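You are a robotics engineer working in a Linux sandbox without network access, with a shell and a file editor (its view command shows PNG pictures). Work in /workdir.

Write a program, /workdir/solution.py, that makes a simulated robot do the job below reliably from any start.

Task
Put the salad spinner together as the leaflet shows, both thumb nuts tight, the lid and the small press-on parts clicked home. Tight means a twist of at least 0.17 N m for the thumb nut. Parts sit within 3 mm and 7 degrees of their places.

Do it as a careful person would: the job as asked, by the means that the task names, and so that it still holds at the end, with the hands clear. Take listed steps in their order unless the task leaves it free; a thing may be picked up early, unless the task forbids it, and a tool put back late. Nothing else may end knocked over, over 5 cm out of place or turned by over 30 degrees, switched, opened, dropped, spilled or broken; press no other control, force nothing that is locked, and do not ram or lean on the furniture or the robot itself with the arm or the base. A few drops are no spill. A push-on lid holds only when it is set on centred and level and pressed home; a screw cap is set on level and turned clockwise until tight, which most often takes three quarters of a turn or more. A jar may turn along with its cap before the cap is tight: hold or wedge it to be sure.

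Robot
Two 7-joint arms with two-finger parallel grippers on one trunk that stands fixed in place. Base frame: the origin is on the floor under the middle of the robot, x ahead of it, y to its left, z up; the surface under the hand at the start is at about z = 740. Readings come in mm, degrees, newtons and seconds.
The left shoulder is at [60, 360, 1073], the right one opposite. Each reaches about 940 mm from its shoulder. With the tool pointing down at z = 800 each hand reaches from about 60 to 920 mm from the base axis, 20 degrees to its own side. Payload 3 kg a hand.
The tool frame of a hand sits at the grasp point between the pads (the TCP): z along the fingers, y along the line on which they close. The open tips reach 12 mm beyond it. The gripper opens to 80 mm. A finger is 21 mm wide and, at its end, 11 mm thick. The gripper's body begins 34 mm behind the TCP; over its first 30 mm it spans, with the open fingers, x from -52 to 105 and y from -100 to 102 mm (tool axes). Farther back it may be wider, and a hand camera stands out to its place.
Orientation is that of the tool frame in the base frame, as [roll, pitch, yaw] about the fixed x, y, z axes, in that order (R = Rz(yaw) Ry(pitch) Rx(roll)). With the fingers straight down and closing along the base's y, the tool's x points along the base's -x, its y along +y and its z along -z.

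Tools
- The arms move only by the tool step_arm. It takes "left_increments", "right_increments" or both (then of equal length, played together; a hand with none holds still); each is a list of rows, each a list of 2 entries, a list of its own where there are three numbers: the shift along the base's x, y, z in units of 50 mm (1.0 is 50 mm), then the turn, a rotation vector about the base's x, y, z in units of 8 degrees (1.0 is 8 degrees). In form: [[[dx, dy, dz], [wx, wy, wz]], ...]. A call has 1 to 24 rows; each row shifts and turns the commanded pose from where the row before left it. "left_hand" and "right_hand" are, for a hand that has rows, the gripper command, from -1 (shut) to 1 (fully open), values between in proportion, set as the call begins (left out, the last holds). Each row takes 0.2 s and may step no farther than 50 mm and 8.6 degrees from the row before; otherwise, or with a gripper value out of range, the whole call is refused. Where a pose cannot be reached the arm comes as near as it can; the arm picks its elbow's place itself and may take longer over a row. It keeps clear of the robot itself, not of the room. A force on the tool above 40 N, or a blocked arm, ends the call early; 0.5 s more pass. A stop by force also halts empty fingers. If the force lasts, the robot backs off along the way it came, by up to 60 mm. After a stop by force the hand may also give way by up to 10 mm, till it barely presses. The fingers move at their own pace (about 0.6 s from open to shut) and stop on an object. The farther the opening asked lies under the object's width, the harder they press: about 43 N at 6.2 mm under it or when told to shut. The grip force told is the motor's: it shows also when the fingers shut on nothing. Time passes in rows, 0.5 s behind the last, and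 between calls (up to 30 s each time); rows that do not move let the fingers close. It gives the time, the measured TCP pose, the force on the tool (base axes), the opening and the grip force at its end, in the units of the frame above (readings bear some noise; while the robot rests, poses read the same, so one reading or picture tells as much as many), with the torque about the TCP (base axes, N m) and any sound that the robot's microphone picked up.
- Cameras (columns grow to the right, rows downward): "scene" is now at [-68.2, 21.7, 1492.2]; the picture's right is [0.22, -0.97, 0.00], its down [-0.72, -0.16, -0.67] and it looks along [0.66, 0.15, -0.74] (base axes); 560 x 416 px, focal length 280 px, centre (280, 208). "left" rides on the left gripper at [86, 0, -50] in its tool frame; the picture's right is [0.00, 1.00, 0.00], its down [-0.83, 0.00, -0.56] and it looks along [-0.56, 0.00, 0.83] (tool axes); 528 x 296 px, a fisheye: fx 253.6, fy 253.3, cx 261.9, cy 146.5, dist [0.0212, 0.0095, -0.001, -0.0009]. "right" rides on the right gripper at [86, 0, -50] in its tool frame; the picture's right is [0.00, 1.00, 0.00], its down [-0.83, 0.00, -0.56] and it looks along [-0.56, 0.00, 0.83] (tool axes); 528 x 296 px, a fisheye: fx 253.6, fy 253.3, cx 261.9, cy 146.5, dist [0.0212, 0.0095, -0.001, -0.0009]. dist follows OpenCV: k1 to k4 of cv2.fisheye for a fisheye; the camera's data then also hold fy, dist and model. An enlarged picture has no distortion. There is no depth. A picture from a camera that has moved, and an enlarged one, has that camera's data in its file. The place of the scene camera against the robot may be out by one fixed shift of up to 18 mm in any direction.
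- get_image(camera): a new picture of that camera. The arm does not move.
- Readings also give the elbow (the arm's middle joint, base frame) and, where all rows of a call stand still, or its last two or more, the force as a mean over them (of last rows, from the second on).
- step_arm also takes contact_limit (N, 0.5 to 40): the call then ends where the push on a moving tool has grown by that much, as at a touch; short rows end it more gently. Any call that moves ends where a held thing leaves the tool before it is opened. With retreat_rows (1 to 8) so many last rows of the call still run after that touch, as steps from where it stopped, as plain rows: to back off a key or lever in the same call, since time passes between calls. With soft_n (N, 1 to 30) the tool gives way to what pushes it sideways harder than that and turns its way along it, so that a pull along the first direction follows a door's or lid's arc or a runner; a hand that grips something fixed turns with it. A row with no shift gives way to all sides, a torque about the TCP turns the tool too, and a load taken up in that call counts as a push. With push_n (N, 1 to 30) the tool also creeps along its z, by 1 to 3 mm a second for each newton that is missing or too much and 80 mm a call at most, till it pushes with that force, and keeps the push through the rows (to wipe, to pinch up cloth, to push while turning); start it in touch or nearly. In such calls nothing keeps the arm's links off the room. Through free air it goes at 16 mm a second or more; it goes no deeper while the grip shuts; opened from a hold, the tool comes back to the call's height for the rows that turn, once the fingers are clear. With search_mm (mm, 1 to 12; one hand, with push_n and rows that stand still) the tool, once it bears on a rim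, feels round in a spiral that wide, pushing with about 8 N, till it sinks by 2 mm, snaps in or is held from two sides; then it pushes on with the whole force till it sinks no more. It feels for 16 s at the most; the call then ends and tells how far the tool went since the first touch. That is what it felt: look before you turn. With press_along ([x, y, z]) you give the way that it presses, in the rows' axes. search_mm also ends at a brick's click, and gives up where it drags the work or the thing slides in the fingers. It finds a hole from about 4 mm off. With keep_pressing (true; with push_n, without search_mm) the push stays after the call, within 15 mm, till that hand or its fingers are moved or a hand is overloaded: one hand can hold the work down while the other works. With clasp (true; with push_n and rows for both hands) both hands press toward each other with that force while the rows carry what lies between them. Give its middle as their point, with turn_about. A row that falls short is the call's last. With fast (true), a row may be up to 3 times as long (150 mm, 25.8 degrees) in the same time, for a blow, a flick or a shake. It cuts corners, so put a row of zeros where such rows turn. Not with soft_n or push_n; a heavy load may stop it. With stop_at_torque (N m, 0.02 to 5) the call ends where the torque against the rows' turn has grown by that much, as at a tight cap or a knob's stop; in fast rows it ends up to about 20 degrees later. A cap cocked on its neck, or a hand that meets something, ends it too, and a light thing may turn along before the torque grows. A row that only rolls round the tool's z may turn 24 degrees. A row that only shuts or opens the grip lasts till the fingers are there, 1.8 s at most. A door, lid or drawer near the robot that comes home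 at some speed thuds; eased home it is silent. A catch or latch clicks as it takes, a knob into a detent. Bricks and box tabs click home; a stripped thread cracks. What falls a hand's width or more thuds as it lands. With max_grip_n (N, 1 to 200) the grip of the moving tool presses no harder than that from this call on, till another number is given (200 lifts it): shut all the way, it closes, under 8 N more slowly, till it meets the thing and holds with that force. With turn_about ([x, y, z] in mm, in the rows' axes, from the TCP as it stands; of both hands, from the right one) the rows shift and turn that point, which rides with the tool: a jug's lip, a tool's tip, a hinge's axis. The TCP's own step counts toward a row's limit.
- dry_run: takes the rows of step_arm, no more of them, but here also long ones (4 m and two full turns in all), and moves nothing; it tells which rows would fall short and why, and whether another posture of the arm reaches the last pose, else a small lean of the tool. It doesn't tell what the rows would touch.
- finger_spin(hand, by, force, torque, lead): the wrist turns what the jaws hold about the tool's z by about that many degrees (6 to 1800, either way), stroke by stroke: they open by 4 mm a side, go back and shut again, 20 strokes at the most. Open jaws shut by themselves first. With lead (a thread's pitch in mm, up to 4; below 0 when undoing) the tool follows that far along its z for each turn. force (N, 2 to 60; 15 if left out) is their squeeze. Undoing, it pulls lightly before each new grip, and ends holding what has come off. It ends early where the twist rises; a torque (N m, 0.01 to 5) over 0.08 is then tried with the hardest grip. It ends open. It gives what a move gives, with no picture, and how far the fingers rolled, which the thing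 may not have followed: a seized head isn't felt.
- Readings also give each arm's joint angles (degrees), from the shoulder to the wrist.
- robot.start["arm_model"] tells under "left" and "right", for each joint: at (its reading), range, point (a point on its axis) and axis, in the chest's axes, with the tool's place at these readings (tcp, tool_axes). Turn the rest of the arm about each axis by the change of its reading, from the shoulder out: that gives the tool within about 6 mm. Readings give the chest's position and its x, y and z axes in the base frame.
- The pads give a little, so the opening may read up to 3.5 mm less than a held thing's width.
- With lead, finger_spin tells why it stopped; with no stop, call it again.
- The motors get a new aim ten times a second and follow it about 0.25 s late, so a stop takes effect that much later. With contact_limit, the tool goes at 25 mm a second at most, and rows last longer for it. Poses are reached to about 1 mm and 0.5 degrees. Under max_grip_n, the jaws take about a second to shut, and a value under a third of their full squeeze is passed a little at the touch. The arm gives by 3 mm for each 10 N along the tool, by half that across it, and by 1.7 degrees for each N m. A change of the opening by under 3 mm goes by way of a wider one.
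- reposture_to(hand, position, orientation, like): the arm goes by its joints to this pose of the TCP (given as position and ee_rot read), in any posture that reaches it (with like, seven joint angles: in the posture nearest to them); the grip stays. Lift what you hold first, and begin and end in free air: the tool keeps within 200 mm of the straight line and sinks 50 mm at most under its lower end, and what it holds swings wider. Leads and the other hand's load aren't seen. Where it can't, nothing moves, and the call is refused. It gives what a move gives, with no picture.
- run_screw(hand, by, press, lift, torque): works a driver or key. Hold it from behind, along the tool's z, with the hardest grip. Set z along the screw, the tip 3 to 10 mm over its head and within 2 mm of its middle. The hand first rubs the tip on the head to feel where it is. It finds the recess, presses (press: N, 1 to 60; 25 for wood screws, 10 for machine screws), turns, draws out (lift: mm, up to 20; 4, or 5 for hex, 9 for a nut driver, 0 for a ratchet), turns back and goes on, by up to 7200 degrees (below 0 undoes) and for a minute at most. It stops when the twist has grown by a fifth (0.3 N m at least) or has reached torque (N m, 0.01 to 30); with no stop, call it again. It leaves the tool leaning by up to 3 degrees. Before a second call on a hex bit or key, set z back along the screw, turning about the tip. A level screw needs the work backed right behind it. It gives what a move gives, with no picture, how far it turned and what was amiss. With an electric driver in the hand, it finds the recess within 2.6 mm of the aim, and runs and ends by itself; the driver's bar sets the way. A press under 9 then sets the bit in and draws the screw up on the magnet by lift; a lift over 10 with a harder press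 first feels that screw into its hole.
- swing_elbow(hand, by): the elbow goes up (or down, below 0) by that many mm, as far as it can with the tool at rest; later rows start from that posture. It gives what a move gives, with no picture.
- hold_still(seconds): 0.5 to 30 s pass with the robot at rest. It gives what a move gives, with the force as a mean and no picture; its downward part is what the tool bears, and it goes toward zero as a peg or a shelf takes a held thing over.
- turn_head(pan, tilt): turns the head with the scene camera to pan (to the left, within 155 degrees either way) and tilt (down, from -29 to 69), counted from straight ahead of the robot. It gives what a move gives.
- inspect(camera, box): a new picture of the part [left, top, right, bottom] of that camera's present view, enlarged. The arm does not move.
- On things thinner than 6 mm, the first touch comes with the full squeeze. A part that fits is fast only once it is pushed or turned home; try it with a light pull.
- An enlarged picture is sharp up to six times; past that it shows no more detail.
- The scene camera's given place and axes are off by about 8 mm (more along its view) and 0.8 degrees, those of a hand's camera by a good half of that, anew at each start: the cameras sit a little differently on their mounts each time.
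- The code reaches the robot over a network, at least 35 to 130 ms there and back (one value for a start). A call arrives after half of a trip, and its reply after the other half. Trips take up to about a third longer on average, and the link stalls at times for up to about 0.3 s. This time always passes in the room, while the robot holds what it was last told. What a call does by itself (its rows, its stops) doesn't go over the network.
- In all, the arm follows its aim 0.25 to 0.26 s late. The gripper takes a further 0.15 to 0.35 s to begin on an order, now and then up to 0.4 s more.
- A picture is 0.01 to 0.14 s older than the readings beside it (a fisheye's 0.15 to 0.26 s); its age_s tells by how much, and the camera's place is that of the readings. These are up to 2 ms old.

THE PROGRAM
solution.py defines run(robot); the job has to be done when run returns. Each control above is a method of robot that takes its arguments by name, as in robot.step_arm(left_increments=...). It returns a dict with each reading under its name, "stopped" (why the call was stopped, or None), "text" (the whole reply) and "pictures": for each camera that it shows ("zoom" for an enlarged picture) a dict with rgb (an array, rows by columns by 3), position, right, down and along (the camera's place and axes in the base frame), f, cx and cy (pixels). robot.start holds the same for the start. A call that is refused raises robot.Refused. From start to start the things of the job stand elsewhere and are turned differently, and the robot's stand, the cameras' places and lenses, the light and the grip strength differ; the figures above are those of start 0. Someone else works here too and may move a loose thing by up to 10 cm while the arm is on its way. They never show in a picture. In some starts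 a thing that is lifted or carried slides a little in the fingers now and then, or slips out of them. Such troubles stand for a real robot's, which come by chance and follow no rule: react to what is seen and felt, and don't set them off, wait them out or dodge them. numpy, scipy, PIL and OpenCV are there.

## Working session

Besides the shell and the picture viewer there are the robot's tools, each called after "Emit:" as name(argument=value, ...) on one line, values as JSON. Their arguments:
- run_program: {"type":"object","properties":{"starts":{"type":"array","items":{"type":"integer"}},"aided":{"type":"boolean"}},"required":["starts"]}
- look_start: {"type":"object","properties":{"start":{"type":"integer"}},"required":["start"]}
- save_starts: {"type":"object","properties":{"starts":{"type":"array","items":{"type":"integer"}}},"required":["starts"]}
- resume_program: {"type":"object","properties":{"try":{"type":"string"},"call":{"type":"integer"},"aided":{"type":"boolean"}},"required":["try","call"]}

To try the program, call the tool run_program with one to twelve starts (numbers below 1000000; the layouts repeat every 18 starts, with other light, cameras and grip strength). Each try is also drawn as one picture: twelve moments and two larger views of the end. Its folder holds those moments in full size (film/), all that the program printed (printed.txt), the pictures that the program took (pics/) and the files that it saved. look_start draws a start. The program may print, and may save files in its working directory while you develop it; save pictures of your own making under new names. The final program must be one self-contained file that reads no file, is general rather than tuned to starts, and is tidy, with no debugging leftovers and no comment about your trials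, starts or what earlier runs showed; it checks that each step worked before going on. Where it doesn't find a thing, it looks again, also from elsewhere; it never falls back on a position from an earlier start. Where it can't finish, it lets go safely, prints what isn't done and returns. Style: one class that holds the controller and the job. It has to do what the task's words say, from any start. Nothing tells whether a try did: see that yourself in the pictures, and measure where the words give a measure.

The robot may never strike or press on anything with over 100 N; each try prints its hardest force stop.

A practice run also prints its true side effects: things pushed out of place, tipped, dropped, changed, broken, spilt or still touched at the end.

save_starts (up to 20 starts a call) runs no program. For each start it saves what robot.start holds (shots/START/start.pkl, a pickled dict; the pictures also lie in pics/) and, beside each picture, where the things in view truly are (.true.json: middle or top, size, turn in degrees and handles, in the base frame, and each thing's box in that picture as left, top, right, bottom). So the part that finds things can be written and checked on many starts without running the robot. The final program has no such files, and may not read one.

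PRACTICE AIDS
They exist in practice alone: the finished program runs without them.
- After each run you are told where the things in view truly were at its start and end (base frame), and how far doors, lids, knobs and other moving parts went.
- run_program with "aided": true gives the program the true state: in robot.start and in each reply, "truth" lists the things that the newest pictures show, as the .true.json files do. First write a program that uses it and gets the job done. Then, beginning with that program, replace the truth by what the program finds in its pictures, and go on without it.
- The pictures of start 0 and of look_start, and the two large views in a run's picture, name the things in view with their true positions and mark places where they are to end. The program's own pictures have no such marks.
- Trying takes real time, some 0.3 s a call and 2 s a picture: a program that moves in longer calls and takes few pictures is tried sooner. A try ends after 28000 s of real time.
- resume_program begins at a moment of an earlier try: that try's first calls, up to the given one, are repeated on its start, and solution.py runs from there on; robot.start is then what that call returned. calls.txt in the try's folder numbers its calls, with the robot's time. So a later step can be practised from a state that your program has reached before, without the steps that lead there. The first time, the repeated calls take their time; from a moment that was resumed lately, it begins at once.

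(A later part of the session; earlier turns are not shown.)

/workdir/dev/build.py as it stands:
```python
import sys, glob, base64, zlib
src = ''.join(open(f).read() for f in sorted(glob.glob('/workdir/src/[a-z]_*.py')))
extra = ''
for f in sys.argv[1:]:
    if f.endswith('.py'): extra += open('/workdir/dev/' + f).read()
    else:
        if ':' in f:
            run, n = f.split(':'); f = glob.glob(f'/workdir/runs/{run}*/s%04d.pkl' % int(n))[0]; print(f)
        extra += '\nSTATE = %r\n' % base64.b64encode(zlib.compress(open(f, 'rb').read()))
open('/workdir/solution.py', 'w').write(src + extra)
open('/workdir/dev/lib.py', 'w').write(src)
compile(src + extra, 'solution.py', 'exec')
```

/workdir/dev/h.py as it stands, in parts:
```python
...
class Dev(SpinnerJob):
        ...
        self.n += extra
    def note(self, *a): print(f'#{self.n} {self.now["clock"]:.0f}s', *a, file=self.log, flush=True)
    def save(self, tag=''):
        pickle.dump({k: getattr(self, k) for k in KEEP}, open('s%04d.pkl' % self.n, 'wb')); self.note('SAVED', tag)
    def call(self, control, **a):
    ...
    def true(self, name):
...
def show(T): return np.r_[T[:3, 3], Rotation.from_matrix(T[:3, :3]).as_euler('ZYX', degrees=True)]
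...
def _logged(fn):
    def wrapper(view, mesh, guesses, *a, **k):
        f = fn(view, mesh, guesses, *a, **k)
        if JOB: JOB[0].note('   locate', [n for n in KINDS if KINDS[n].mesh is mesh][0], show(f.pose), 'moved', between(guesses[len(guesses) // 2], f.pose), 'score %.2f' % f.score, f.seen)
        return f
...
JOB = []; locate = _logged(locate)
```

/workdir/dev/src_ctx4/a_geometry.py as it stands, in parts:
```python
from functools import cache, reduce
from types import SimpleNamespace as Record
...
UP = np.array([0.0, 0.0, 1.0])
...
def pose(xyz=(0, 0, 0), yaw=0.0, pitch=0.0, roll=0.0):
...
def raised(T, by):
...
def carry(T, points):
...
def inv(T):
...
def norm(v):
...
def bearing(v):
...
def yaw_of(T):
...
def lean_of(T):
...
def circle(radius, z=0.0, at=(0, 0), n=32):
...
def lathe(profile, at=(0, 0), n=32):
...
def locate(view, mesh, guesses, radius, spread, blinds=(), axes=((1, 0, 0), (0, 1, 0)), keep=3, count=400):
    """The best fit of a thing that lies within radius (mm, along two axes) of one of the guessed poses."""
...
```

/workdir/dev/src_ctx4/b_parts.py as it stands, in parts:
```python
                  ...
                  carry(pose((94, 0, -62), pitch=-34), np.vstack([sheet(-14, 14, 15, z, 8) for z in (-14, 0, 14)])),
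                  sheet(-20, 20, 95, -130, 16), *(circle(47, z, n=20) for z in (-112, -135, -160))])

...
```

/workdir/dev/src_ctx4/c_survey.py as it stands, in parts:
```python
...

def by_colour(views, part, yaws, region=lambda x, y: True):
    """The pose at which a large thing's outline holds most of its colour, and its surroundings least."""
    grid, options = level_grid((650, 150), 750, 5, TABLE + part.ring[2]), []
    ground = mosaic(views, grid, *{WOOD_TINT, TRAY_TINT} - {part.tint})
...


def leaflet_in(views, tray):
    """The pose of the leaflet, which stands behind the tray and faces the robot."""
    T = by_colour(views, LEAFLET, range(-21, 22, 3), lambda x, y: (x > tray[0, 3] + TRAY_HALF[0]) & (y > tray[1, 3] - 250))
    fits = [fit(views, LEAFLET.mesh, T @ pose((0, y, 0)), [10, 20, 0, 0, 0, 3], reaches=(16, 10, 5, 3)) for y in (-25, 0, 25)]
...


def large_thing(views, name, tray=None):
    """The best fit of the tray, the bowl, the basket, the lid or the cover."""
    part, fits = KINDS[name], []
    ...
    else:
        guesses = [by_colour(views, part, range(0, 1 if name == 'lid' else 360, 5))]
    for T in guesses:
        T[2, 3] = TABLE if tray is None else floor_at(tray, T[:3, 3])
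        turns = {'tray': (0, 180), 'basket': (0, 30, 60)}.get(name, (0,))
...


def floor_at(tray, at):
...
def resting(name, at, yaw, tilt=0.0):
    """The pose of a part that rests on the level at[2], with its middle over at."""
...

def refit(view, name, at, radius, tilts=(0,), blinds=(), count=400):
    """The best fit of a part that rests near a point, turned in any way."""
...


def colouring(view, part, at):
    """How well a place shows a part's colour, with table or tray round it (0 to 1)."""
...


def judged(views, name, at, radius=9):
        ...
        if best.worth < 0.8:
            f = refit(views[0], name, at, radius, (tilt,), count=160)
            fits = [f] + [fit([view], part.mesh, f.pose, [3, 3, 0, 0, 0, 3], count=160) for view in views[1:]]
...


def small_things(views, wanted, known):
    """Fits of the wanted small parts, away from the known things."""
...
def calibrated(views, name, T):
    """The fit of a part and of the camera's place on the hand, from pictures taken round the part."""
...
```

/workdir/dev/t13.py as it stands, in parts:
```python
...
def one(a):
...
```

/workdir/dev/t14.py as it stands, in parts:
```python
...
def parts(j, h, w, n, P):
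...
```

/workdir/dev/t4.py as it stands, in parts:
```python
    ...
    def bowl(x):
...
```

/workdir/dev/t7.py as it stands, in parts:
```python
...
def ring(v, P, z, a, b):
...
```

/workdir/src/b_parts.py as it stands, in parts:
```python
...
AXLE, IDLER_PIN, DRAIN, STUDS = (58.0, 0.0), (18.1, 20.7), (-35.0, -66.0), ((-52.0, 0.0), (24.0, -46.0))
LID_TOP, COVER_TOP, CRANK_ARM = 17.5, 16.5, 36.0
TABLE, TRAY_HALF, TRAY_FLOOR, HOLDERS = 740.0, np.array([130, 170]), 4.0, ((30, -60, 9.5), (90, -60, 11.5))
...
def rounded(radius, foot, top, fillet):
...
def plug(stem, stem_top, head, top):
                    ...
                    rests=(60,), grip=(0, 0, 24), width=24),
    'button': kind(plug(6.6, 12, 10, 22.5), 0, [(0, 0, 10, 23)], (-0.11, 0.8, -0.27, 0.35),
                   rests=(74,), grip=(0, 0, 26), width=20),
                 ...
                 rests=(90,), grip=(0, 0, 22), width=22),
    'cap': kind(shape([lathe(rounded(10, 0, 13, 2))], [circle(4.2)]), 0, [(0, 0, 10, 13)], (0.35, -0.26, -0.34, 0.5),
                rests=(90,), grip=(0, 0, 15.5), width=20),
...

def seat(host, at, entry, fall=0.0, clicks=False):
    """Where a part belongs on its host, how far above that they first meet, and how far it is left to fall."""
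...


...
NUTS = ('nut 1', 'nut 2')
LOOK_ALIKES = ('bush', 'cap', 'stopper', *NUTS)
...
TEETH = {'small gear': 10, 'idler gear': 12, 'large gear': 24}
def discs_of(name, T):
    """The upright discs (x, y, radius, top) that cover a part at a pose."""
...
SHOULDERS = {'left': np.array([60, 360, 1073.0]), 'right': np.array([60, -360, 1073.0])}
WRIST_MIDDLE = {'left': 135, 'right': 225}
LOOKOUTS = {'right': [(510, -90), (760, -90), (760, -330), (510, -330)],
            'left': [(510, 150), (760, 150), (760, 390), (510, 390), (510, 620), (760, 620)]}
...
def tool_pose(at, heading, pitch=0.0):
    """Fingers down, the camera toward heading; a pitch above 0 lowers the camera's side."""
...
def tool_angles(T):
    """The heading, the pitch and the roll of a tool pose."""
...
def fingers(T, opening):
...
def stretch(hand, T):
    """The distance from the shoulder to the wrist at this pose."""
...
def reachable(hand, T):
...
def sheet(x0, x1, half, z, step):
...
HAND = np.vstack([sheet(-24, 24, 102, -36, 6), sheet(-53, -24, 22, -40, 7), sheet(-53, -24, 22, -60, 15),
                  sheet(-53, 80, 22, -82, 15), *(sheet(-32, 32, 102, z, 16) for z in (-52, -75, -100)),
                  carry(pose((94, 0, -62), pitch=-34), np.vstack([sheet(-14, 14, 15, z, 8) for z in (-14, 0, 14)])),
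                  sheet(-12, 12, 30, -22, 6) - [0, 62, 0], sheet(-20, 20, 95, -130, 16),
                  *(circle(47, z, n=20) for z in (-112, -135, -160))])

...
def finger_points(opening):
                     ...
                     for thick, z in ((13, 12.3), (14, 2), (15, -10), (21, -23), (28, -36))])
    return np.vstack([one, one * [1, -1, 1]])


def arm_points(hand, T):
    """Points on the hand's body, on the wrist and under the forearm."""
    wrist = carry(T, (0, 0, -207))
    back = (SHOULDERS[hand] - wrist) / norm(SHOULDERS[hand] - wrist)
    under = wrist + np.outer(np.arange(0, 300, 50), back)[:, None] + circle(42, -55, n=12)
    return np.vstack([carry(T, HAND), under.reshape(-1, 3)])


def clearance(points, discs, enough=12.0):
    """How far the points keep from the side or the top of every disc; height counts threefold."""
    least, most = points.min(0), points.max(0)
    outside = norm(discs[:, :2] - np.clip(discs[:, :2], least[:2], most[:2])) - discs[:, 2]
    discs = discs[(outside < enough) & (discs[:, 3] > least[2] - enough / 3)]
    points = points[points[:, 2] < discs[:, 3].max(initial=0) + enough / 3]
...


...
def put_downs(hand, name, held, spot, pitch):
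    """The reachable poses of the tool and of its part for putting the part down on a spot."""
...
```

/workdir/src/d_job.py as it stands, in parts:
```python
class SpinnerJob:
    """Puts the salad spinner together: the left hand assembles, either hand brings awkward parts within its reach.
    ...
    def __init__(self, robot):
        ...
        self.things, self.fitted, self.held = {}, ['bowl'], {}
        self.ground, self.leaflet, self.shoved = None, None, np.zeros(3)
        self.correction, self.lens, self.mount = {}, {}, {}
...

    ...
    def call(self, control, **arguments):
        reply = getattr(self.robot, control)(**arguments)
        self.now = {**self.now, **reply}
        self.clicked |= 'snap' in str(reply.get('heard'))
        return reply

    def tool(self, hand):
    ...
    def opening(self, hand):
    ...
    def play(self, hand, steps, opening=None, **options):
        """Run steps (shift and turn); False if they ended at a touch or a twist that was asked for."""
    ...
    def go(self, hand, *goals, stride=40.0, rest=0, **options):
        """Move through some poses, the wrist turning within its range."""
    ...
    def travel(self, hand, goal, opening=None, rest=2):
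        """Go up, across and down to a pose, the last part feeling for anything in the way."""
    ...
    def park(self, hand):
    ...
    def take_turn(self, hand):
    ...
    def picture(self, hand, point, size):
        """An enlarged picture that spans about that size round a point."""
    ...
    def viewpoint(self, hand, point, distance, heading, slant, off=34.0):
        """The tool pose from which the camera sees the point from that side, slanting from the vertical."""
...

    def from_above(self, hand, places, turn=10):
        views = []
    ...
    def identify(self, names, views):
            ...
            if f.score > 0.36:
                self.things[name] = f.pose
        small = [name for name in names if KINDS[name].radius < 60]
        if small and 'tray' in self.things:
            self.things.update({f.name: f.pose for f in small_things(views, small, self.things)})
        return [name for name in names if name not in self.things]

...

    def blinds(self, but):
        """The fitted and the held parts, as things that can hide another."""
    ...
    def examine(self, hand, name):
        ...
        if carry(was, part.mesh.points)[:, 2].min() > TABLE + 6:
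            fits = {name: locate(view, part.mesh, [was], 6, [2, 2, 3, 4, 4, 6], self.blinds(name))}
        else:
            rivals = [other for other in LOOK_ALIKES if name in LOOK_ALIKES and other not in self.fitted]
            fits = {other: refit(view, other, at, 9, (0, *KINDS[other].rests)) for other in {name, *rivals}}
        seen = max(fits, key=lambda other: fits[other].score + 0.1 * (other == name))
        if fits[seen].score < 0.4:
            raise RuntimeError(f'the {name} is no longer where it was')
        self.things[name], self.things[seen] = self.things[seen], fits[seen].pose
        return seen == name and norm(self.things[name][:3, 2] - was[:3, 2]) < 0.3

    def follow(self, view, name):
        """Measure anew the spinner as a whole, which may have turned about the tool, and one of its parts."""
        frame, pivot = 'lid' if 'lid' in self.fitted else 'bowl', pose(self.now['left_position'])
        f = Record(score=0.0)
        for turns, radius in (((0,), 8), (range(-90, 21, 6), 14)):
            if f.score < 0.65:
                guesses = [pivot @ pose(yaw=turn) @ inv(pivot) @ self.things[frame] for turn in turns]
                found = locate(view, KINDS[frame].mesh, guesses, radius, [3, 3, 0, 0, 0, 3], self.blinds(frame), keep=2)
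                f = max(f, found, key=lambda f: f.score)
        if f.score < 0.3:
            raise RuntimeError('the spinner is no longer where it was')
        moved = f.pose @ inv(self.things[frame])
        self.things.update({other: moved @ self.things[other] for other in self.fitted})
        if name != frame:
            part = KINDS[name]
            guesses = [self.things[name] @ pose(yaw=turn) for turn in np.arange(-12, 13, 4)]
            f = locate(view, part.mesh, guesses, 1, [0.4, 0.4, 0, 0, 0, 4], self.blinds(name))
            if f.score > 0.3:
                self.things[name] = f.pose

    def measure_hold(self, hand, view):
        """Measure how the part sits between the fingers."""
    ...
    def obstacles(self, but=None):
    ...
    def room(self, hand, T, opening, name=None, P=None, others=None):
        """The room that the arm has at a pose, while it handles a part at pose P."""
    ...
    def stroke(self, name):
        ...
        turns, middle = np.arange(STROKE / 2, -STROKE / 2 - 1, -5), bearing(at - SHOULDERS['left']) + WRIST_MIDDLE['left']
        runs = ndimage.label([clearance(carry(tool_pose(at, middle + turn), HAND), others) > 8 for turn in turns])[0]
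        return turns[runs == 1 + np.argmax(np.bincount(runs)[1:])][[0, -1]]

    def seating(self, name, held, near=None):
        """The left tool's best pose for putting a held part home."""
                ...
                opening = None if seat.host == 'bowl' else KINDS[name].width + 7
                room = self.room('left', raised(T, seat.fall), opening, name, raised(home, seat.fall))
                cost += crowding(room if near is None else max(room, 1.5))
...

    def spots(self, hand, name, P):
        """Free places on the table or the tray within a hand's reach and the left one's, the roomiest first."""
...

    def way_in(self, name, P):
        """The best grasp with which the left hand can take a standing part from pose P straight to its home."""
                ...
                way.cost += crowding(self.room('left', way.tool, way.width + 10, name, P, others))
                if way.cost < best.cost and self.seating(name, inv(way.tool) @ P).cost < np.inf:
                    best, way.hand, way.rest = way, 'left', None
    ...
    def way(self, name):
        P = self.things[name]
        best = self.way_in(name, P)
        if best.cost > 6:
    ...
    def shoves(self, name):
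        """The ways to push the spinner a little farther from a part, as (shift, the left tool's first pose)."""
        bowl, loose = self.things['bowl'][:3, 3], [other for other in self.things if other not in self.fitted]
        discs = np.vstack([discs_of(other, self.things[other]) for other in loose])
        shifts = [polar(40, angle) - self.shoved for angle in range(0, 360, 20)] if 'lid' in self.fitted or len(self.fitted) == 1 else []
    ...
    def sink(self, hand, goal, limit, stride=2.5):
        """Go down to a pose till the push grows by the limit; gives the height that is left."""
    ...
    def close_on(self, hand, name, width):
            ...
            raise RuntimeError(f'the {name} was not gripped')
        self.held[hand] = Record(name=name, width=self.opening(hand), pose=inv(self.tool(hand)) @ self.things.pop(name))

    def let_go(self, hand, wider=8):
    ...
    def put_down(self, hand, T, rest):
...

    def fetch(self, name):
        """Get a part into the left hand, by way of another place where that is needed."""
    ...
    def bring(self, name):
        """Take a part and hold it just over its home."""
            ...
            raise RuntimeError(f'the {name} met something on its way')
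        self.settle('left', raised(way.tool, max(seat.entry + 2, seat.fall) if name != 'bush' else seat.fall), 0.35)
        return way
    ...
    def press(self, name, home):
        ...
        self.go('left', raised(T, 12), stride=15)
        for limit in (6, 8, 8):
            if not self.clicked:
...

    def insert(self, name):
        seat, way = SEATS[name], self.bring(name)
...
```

View /workdir/v/m.png

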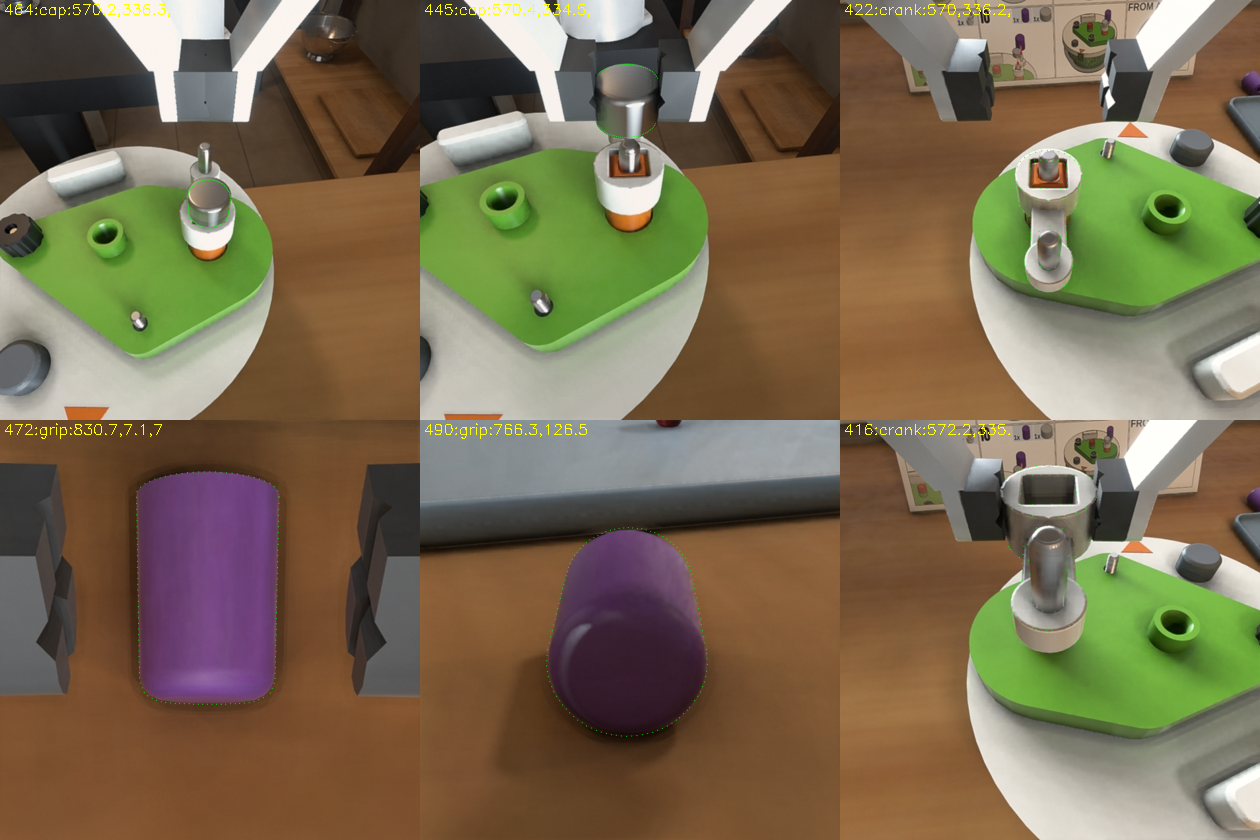

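```bash
cd /workdir && python - <<'EOF'
def sub(p, pairs):
    s=open(p).read()
    for a,b in pairs:
        if isinstance(a, tuple):
            i=s.index(a[0]); k=s.index(a[1], i) if a[1] else len(s); s=s[:i]+b+s[k:]
        else:
            assert s.count(a)==1, (s.count(a), a); s=s.replace(a,b)
    open(p,'w').write(s)
open('dev/ed.py','w').write('''def sub(p, pairs):
    p = '/workdir/src/' + p; s=open(p).read()
    for a,b in pairs:
        if isinstance(a, tuple):
            i=s.index(a[0]); k=s.index(a[1], i) if a[1] else len(s); s=s[:i]+b+s[k:]
        else:
            assert s.count(a)==1, (s.count(a), a); s=s.replace(a,b)
    open(p,'w').write(s)
''')
sub('src/b_parts.py', [
("plug(6.6, 12, 10, 22.5)", "plug(5.3, 12.9, 10, 22.4)"),
("lathe(rounded(10, 0, 13, 2))", "lathe(rounded(10, 0, 13, 0.8))"),
(("def seat(host", "NUTS ="), '''def seat(host, at, entry, short=0.0, clicks=False):
    """Where a part belongs on its host, how far above that they first meet, and how far short of it lowering ends."""
    return Record(host=host, at=np.array(at, float), entry=entry, short=short, clicks=clicks)


SEATS = {
    'bush': seat('bowl', (0, 0, 8.3), 35, short=37),
    'basket': seat('bowl', (0, 0, 9.6), 16),
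    'lid': seat('bowl', (0, 0, 88), 28, short=2, clicks=True),
    'small gear': seat('basket', (0, 0, 88 + LID_TOP - 9.6), 9),
    'idler gear': seat('lid', (*IDLER_PIN, LID_TOP), 11, short=7),
    'large gear': seat('lid', (*AXLE, LID_TOP), 58),
    'cover': seat('lid', (0, 0, LID_TOP), 58),
    'nut 1': seat('lid', (*STUDS[0], LID_TOP + COVER_TOP), 11, short=6.5),
    'nut 2': seat('lid', (*STUDS[1], LID_TOP + COVER_TOP), 11, short=6.5),
    'button': seat('cover', (0, 0, COVER_TOP - 1.9), 13, clicks=True),
    'stopper': seat('lid', (*DRAIN, LID_TOP - 9), 9, clicks=True),
    'crank': seat('large gear', (0, 0, 32.2), 26),
    'cap': seat('lid', (*AXLE, LID_TOP + 49.5), 10, clicks=True),
    'grip': seat('crank', (CRANK_ARM, 0, 8), 18, clicks=True),
}
'''),
(("def arm_points(hand, T):", "def clearance("), '''def arm_points(hand, T):
    """Points on the hand's body and under the wrist and the forearm, with the elbow up."""
    flange, axis = carry(T, (0, 0, -207)), T[:3, 2]
    back = (SHOULDERS[hand] - flange) / norm(SHOULDERS[hand] - flange)
    rise = np.degrees(np.arccos(np.clip(stretch(hand, T) / 720, 0, 1)))
    forearm = carry(pose(yaw=bearing(back), pitch=-rise), (norm(back[:2]), 0, back[2]))
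    hinge = np.cross(axis, forearm) / norm(np.cross(axis, forearm))
    spine = np.array([flange + 88 * np.cross(hinge, axis) + a * forearm + b * hinge for a in (0, 80, 160) for b in (-80, 0, 80)])
    under = spine[:, None] + np.vstack([-52 * UP, circle(28, -44, n=6), circle(48, -20, n=8)])
    return np.vstack([carry(T, HAND), under.reshape(-1, 3)])


'''),
])
sub('src/c_survey.py', [
("def by_colour(views, part, yaws, region=lambda x, y: True):", "def by_colour(views, part, yaws, lift=0.0, region=lambda x, y: True):"),
("750, 5, TABLE + part.ring[2]), []", "750, 5, TABLE + lift + part.ring[2]), []"),
("range(-21, 22, 3), lambda x, y:", "range(-21, 22, 3), 0, lambda x, y:"),
('''def large_thing(views, name, tray=None):
    """The best fit of the tray, the bowl, the basket, the lid or the cover."""''', '''def large_thing(views, name, tray=None, lift=0.0):
    """The best fit of the tray, the bowl, the basket, the cover or the lid, which may be lifted by the bowl."""'''),
("range(0, 1 if name == 'lid' else 360, 5))]", "range(0, 1 if name == 'lid' else 360, 5), lift)]"),
("T[2, 3] = TABLE if tray is None else floor_at(tray, T[:3, 3])", "T[2, 3] = lift + (TABLE if tray is None else floor_at(tray, T[:3, 3]))"),
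])
sub('src/d_job.py', [
('''        reply = getattr(self.robot, control)(**arguments)
''', '''        try:
            reply = getattr(self.robot, control)(**arguments)
        except self.robot.Refused as refusal:
            raise RuntimeError(f'{control} was refused: {refusal}') from refusal
'''),
(("    def from_above(self", "    def blinds(self"), '''    def from_above(self, hand, places, turn=10, level=TABLE):
        views = []
        self.take_turn(hand)
        for x, y in places:
            point = np.array([x, y, level])
            heading = bearing(point - SHOULDERS[hand]) + turn * np.sign(SHOULDERS[hand][1])
            self.travel(hand, self.viewpoint(hand, point, 330, heading, 10), None if hand in self.held else 80)
            views.append(self.picture(hand, point, 1000))
        return views

    def overview(self, turn=10, shift=0):
        return [view for hand in LOOKOUTS for view in self.from_above(hand, np.add(LOOKOUTS[hand], shift), turn)]

    def calibrate(self, hand, name, views):
        """Find how the hand's camera sits on its mount, from pictures all round a large part."""
        for turn in (30, 60, 90):
            self.things[name] = large_thing([view for view in views if view.hand == hand], name, self.things['tray']).pose
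            point, poses, close = carry(self.things[name], (0, 0, 20)), [], []
            for heading in bearing(point - SHOULDERS[hand]) + WRIST_MIDDLE[hand] + np.arange(-140, 141, 10):
                options = (self.viewpoint(hand, point, 140 + KINDS[name].radius, heading, slant, 31) for slant in (38, 30, 22, 14))
                poses += [T for T in options if reachable(hand, T) and self.room(hand, T, 80) > 10][:1]
            self.take_turn(hand)
            for k in np.linspace(0, len(poses) - 1, 4).round().astype(int) if poses else ():
                if not close:
                    self.travel(hand, raised(poses[k], 60), rest=0)
                self.go(hand, poses[k], stride=48, rest=2)
                close.append(self.picture(hand, point, 2.15 * KINDS[name].radius))
            f = calibrated(close, name, self.things[name]) if close else Record(score=0.0)
            if f.score > 0.5:
                self.correction[hand] = self.correction[hand] @ f.mount
                return
            views[:] = self.overview(turn)
        raise RuntimeError(f'the {name} was not found')

    def survey(self):
        """Calibrate the cameras and find every thing."""
        views = self.overview()
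        self.things['tray'] = large_thing(views, 'tray').pose
        self.leaflet = leaflet_in(views, self.things['tray'])
        self.calibrate('left', 'lid', views)
        self.calibrate('right', 'cover', views)
        for view in views:
            view.pose = view.given @ self.correction[view.hand]
        self.find(list(KINDS), views)
        self.leaflet = leaflet_in(views, self.things['tray'])
        outlines = [carry(T, KINDS[name].mesh.points)[:, :2] for name, T in self.things.items()]
        self.ground = cv2.convexHull(np.vstack(outlines).astype(np.float32))

    @property
    def frame(self):
        """The part by which the spinner as a whole is seen."""
        return 'lid' if 'lid' in self.fitted else 'bowl'

    def loose(self):
        return [name for name in KINDS if name not in self.fitted + [held.name for held in self.held.values()]]

    def note(self, name, T):
        """Note where a thing is; with a fitted one the whole spinner has moved."""
        if name in self.fitted and name in self.things:
            moved = T @ inv(self.things[name])
            self.things.update({other: moved @ self.things[other] for other in self.fitted})
        self.things[name] = T

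    def identify(self, names, views):
        """Note where the pictures show the named things; gives the names of those that they don't show."""
        missing, small = [], [name for name in names if KINDS[name].radius < 60]
        for name in (name for name in KINDS if name in names and name not in small):
            f = large_thing(views, name, self.things['tray'], SEATS[name].at[2] if name in self.fitted[1:] else 0)
            if f.score > 0.36:
                self.note(name, f.pose)
            else:
                missing.append(name)
        self.things = {name: T for name, T in self.things.items() if name not in small}
        if small:
            self.things.update({f.name: f.pose for f in small_things(views, small, self.things)})
        return missing + [name for name in small if name not in self.things]

    def find(self, names, views):
        """Find things in the pictures, or else look over the whole table, from other sides each time."""
        missing = self.identify(names, views)
        for turn, shift in ((25, 0), (50, -70), (90, 70)):
            if missing:
                missing = self.identify(missing, self.overview(turn, shift))
        if missing:
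            raise RuntimeError('not found: ' + ', '.join(missing))

'''),
(("        else:\n            rivals =", "    def measure_hold"), '''        else:
            rivals = [other for other in LOOK_ALIKES if name in LOOK_ALIKES and other not in self.fitted]
            fits = {(other, tilt): refit(view, other, at, 9, tilt) for other in {name, *rivals} for tilt in (0, *KINDS[other].rests)}
        seen, tilt = max(fits, key=lambda key: fits[key].score + 0.08 * (key[0] == name) + 0.08 * (abs(key[1] - lean_of(was)) < 20))
        if fits[seen, tilt].score < 0.4:
            raise RuntimeError(f'the {name} is no longer where it was')
        self.things[name], self.things[seen] = self.things[seen], fits[seen, tilt].pose
        return seen == name and norm(self.things[name][:3, 2] - was[:3, 2]) < 0.3

    def follow(self, view, name):
        """Measure anew the spinner as a whole, which may have turned about the tool, and one of its parts."""
        frame, pivot, f = self.frame, pose(self.now['left_position']), Record(score=0.0)
        for turns, radius in (((0,), 8), (range(-90, 21, 6), 14))[:1 + (frame == 'lid')]:
            if f.score < 0.65:
                guesses = [pivot @ pose(yaw=turn) @ inv(pivot) @ self.things[frame] for turn in turns]
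                found = locate(view, KINDS[frame].mesh, guesses, radius, [3, 3, 0, 0, 0, 3], self.blinds(frame), keep=2)
                f = max(f, found, key=lambda f: f.score - 0.1 * (f is found))
        if f.score < 0.3:
            raise RuntimeError('the spinner is no longer where it was')
        self.note(frame, f.pose)
        if name != frame:
            part = KINDS[name]
            guesses = [self.things[name] @ pose(yaw=turn) for turn in np.arange(-12, 13, 4)]
            f = locate(view, part.mesh, guesses, 1, [0.4, 0.4, 0, 0, 0, 4], self.blinds(name))
            if f.score > 0.3:
                self.things[name] = f.pose

'''),
("fits = {name: locate(view, part.mesh, [was], 6,", "fits = {(name, 0): locate(view, part.mesh, [was], 6,"),
("room = self.room('left', raised(T, seat.fall), opening, name, raised(home, seat.fall))", "room = self.room('left', raised(T, seat.short), opening, name, raised(home, seat.short))"),
('''                    if key not in tried and clearance(carry(Q, KINDS[name].mesh.points), others) > 8 \\
                            and self.room(way.hand, way.release, way.width + 14, name, Q, others) > 4:
''', '''                    if key not in tried and self.may_release(way.hand, way.release, way.width, name, Q, others):
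'''),
('''    def way_in(self, name, P):''', '''    def may_release(self, hand, T, width, name, P, others):
        return clearance(carry(P, KINDS[name].mesh.points), others) > 8 and self.room(hand, T, width + 14, name, P, others) > 4

    def way_in(self, name, P):'''),
("bowl, loose = self.things['bowl'][:3, 3], [other for other in self.things if other not in self.fitted]\n        discs = np.vstack([discs_of(other, self.things[other]) for other in loose])",
 "bowl, discs = self.things['bowl'][:3, 3], np.vstack([discs_of(other, self.things[other]) for other in self.loose()])"),
("        self.held[hand] = Record(name=name, width=self.opening(hand), pose=inv(self.tool(hand)) @ self.things.pop(name))",
 "        origin = self.things.pop(name)\n        self.held[hand] = Record(name=name, width=self.opening(hand), origin=origin, pose=inv(self.tool(hand)) @ origin)"),
('''    def fetch(self, name):''', '''    def set_aside(self, hand):
        """Put a held part back where it was taken, or else on another free spot."""
        held, others, tried = self.held[hand], self.obstacles(), []
        self.take_turn(hand)
        for spot in self.spots(hand, held.name, held.origin):
            for T, P in put_downs(hand, held.name, held.pose, spot, tool_angles(self.tool(hand))[1]):
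                if hand in self.held and all(norm(spot - other) > 60 for other in tried) \\
                        and self.may_release(hand, T, held.width, held.name, P, others):
                    tried.append(spot)
                    with suppress(RuntimeError):
                        self.put_down(hand, T, P)
        if hand in self.held:
            self.travel(hand, raised(held.origin @ inv(held.pose), 110))
            self.sink(hand, held.origin @ inv(held.pose), 4, 5)
            self.let_go(hand)

    def shove(self, way):
        """Push the spinner aside with the open fingers."""
        ahead = way.shove / norm(way.shove)
        self.take_turn('left')
        self.travel('left', way.tool, 80)
        self.go('left', pose(way.shove + 10 * ahead) @ way.tool, stride=4, contact_limit=12)
        self.go('left', pose(-15 * ahead) @ self.tool('left'))
        self.shoved += way.shove
        self.note('bowl', pose(way.shove) @ self.things['bowl'])
        self.find([self.frame], self.from_above('left', [self.things['bowl'][:2, 3]], level=TABLE + 60))

    def fetch(self, name):'''),
("max(seat.entry + 2, seat.fall) if name != 'bush' else seat.fall), 0.35)", "seat.entry + 2), 0.35 if name == 'bush' else 0.6)"),
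("""        self.things[name] = f.pose
        if f.score < 0.3 or norm(off[:3]) > 2.5 or lean_of(f.pose) > 5:
            raise RuntimeError(f'the {name} does not sit at home')
        self.things[name] = pose((*f.pose[:2, 3], home[2, 3]), yaw_of(f.pose))
""", """        if f.score > 0.3 and norm(off[:3]) < 3 and lean_of(f.pose) < 6:
            self.things[name] = pose((*f.pose[:2, 3], home[2, 3]), yaw_of(f.pose))
        elif self.clicked:
            self.things[name] = home
        else:
            self.things[name] = f.pose
            raise RuntimeError(f'the {name} does not sit at home')
"""),
("for limit in (6, 8, 8):", "for limit in (6, 12, 20):"),
(("    def insert(self, name):", None), '''    def work_in(self, name, T):
        """Lower the held part to where the tool has pose T; where it catches, push, rock it and feel round."""
        down = {'press_along': [0, 0, -1]}
        remedies = [lambda: self.sink('left', raised(T, -3), 5)]
        if SEATS[name].clicks:
            remedies += [lambda: self.sink('left', raised(T, -5), 12)]
        if KINDS[name].period:
            rocking = [np.r_[0, 0, 0, UP * turn] for turn in [1] * 5 + [-1] * 10 + [1] * 5]
            remedies += [lambda: self.play('left', np.array(rocking) * min(1.5, 40 / KINDS[name].radius), push_n=4, **down)]
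        remedies += [lambda: self.play('left', np.zeros((2, 6)), push_n=12, search_mm=4, **down)]
        for remedy in remedies:
            remedy()
            if self.clicked or self.tool('left')[2, 3] - T[2, 3] < 2:
                return
        raise RuntimeError(f'the {name} does not go home')

    def insert(self, name):
        seat, way = SEATS[name], self.bring(name)
        place, self.clicked = inv(self.things[seat.host]) @ way.home, False
        if seat.short < seat.entry:
            self.work_in(name, raised(way.tool, seat.short))
        if name in NUTS:
            self.screw_on(name)
        self.let_go('left')
        if seat.clicks and not self.clicked:
            self.press(name, way.home)
        self.check(name, place)

    # ------------------------------------------------------------ the job

    def free_hands(self):
        for hand in list(self.held):
            self.set_aside(hand)

    def recover(self, name):
        """After a failed step, put down what is held and find the spinner and the loose parts anew."""
        self.free_hands()
        on_spinner = name in self.things and self.things[name][2, 3] > TABLE + 7.5 \\
            and norm((self.things[name] - self.things['bowl'])[:2, 3]) < 100
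        if not on_spinner:
            self.find([self.frame, *self.loose()], self.overview())

    def assemble(self):
        self.survey()
        for name in SEATS:
            for attempt in range(6):
                try:
                    if attempt:
                        self.recover(name)
                    self.insert(name)
                    break
                except RuntimeError as trouble:
                    print(f'{name}: {trouble}')
            else:
                return

    def run(self):
        try:
            self.assemble()
        except RuntimeError as trouble:
            print(trouble)
        for last_step in (self.free_hands, lambda: self.park('left'), lambda: self.park('right')):
            with suppress(RuntimeError):
                last_step()
        left_out = [name for name in SEATS if name not in self.fitted]
        print('Not fitted: ' + ', '.join(left_out) if left_out else 'The salad spinner is put together.')


def run(robot):
    SpinnerJob(robot).run()
'''),
])
sub('src/c_survey.py', [
(("def refit(view", "def colouring"), '''def refit(view, name, at, radius, tilt=0, count=400):
    """The best fit of a part that rests at a tilt near a point, turned in any way."""
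    part = KINDS[name]
    yaws = np.arange(0, 360, 15) if tilt else np.arange(0, part.period or 1, 6 if name in TEETH else 10)
    return locate(view, part.mesh, [resting(name, at, yaw, tilt) for yaw in yaws], radius, [4, 4, 0, 0, 0, 8], keep=2, count=count)


'''),
("refit(views[0], name, at, radius, (tilt,), count=160)", "refit(views[0], name, at, radius, tilt, 160)"),
])
sub('src/a_geometry.py', [("from functools import cache, reduce", "from contextlib import suppress\nfrom functools import cache, reduce")])
EOF
sed -i 's/def note(self, \*a)/def jot(self, *a)/; s/self\.note(/self.jot(/g; s/JOB\[0\]\.note(/JOB[0].jot(/' dev/h.py
export OMP_NUM_THREADS=1 OPENBLAS_NUM_THREADS=1; python dev/build.py; cd dev; time timeout 550 python t13.py 0
```

```text
real	9m10.015s
user	0m0.976s
sys	0m0.123s
```

```bash
cd /workdir/dev; pkill -f t13.py; export OMP_NUM_THREADS=1 OPENBLAS_NUM_THREADS=1; timeout 60 python -X faulthandler -c "
import faulthandler; faulthandler.dump_traceback_later(25, exit=True)
import t13
print(t13.one((1,0)))
print(t13.one((0,0)))
"
```

```text
Timeout (0:00:25)!
Thread 0x00007fdc8f509780 (most recent call first):
  File "/workdir/dev/lib.py", line 1100 in room
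  File "/workdir/dev/lib.py", line 1137 in seating
  File "/workdir/dev/lib.py", line 1164 in way_in
  File "/workdir/dev/lib.py", line 1190 in way_round
  File "/workdir/dev/lib.py", line 1198 in way
  File "/workdir/dev/lib.py", line 1218 in plan
  File "/workdir/dev/t13.py", line 28 in one
  File "<string>", line 4 in <module>
```

```bash
cd /workdir/dev; python - <<'EOF'
from ed import sub
sub('b_parts.py', [
("""                  sheet(-12, 12, 30, -22, 6) - [0, 62, 0], sheet(-20, 20, 95, -130, 16),
                  *(circle(47, z, n=20) for z in (-112, -135, -160))])""", """                  sheet(-20, 20, 95, -130, 16), *(circle(47, z, n=20) for z in (-112, -135, -160))])"""),
("    return np.vstack([one, one * [1, -1, 1]])", "    return np.vstack([one, one * [1, -1, 1], sheet(-12, 12, 25, -22, 6) - [0, 57, 0]])"),
])
sub('d_job.py', [
("        runs = ndimage.label([clearance(carry(tool_pose(at, middle + turn), HAND), others) > 8 for turn in turns])[0]\n",
 "        points = finger_points(KINDS[name].width)\n        runs = ndimage.label([clearance(carry(tool_pose(at, middle + turn), points), others) > 5 for turn in turns])[0]\n"),
("                if way.cost < best.cost and self.seating(name, inv(way.tool) @ P).cost < np.inf:", "                if way.cost < best.cost and self.can_seat(name, inv(way.tool) @ P):"),
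("    def spots(self, hand, name, P):", """    def can_seat(self, name, held):
        key = tuple(np.round(held[:3, 0 if KINDS[name].period else 2:], 1).flat)
        if key not in self.seatable:
            self.seatable[key] = self.seating(name, held).cost < np.inf
        return self.seatable[key]

    def spots(self, hand, name, P):"""),
("        P = self.things[name]\n        best = self.way_in(name, P)", "        P, self.seatable = self.things[name], {}\n        best = self.way_in(name, P)"),
("self.ground, self.leaflet, self.shoved = None, None, np.zeros(3)", "self.ground, self.leaflet, self.shoved, self.seatable = None, None, np.zeros(3), {}"),
])
EOF
export OMP_NUM_THREADS=1 OPENBLAS_NUM_THREADS=1; python build.py; time timeout 280 python t13.py 0
```

```text
0 small gear:r0 cover=>16(1) button:r-8 grip:l-40L grip:l30L(11) 4s
1 bush=>0(6) basket=>-24(2) idler gear:r24 large gear:r0 cover=>24(2) nut 1:r-32 button:r0 SHOVE[1s] crank:l-24(8) cap:l-24 grip:r0 11s
2 basket=>-8(1) small gear:r0 idler gear:l-16 cover=>-40(4) nut 2:r0 stopper:r0 crank:r0 cap=>0(5) 3s
3 basket=>-8(1) small gear:r0 idler gear:l-16 large gear:r0 cover:r0 cover=>-32(4) nut 1:r0 button:r0 stopper:r0 cap:r0 4s
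4 basket=>-8(1) idler gear:r0 cover=>-16(1) nut 1:l-32 stopper:r0 5s
5 bush:l16 basket=>-8(1) idler gear:r0 nut 1:r0 nut 2:l24 stopper:r0 crank=>0(7) 8s
6 basket=>-8(1) lid=>16(5) small gear:l24 large gear:r0 cover=>8(1) nut 1:r-24 nut 2:l-48(9)[5s] crank:l-40 9s
7 bush:l16 basket=>-24(2) small gear:r24 idler gear:l-32 cover=>-24(3) nut 1:r0 nut 2:r0 crank:l-8(7) grip:r0 9s
8 bush:l-24 basket=>-8(1) small gear:r0 idler gear:r0 cover=>30(4) nut 2:r0 stopper:r0L stopper:r16L crank:l-24 cap:r0 grip:r16 8s
9 bush:r8 basket=>-16(1) small gear:r0 cover=>8(1) nut 1:l24 grip:l-32 5s
10 bush:l16 idler gear:l-24 cover=>-16(1) nut 2:l-24[4s] stopper:r0 crank:r-32 cap:r0 grip:r0 11s
11 large gear:r-16 cover=>8(1) button:r0 stopper:r0 grip:r0 3s
12 bush:r0 basket=>-8(1) idler gear:l-8 large gear:r0 cover=>16(2) nut 2:l-24 button:r0 crank:l-16 grip:r0 6s
13 bush=>0(6) nut 1:l16 nut 2:r8 stopper:r16 6s
14 SHOVE[3s] bush:l-24 basket=>-8(1) small gear:l16 idler gear:r8 cover=>30(4) nut 1:r0 crank:r0 cap:l-24 grip:r-32 12s
15 basket=>30(3) small gear:r-8 cover=>24(2) nut 1:r0 stopper:l-48 crank:l-16 grip:l-16 7s
16 bush:l-24 idler gear:r0 cover=>8(1) nut 1:l16 nut 2:r-16 cap:r0 grip:r0 5s
17 basket=>-24(2) grip:r0 1s
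real	1m0.556s
user	1m56.385s
sys	0m0.806s
```

```bash
cd /workdir; df -h . | tail -1; du -sh runs | tail -1; du -sh runs/036_start0/*  | sort -h | tail -4; cat > dev/e10.py <<'EOF'
import warnings; warnings.simplefilter('ignore')
class Whole(Dev):
    fails = 0; limit = 5
    def survey(self):
        if self.things: return
        super().survey(); self.save('survey')
        for n, T in self.things.items(): self.jot('   found', n, show(T))
    def plan(self, name):
        w = super().plan(name)
        self.jot('PLAN', name, show(self.things[name]), 'cost %.1f' % w.cost, 'shove' if w.shove is not None else (w.hand, show(w.tool), w.offset, None if w.rest is None else show(w.rest)))
        return w
    def insert(self, name):
        if name in self.fitted: return
        self.jot('INSERT', name)
        try: super().insert(name)
        except RuntimeError as e:
            self.jot('FAILED', name, e, self.true(name)); print(f'#{self.n}', end=' '); self.fails += 1; self.save('fail')
            if self.fails >= self.limit: print(name, e); raise KeyboardInterrupt
            raise
        self.jot('FITTED', name, 'clicked', self.clicked, show(self.things[name]), self.true(name)); self.save(name)
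        if SEATS[name].clicks and not self.clicked: print('NO CLICK', name)
def run(robot):
    j = Whole(robot); JOB.append(j); t = time.process_time()
    try: j.run()
    except KeyboardInterrupt: pass
    except Exception: print(traceback.format_exc()[-900:])
    j.jot('cpu', time.process_time() - t)
EOF
export OMP_NUM_THREADS=1 OPENBLAS_NUM_THREADS=1; python dev/build.py h.py e10.py
```

```text
/dev/vda        252G  2.3G   79G   3% /
861M	runs
828K	runs/036_start0/p0490.pkl
1.2M	runs/036_start0/film.png
2.3M	runs/036_start0/film
5.7M	runs/036_start0/pics
```

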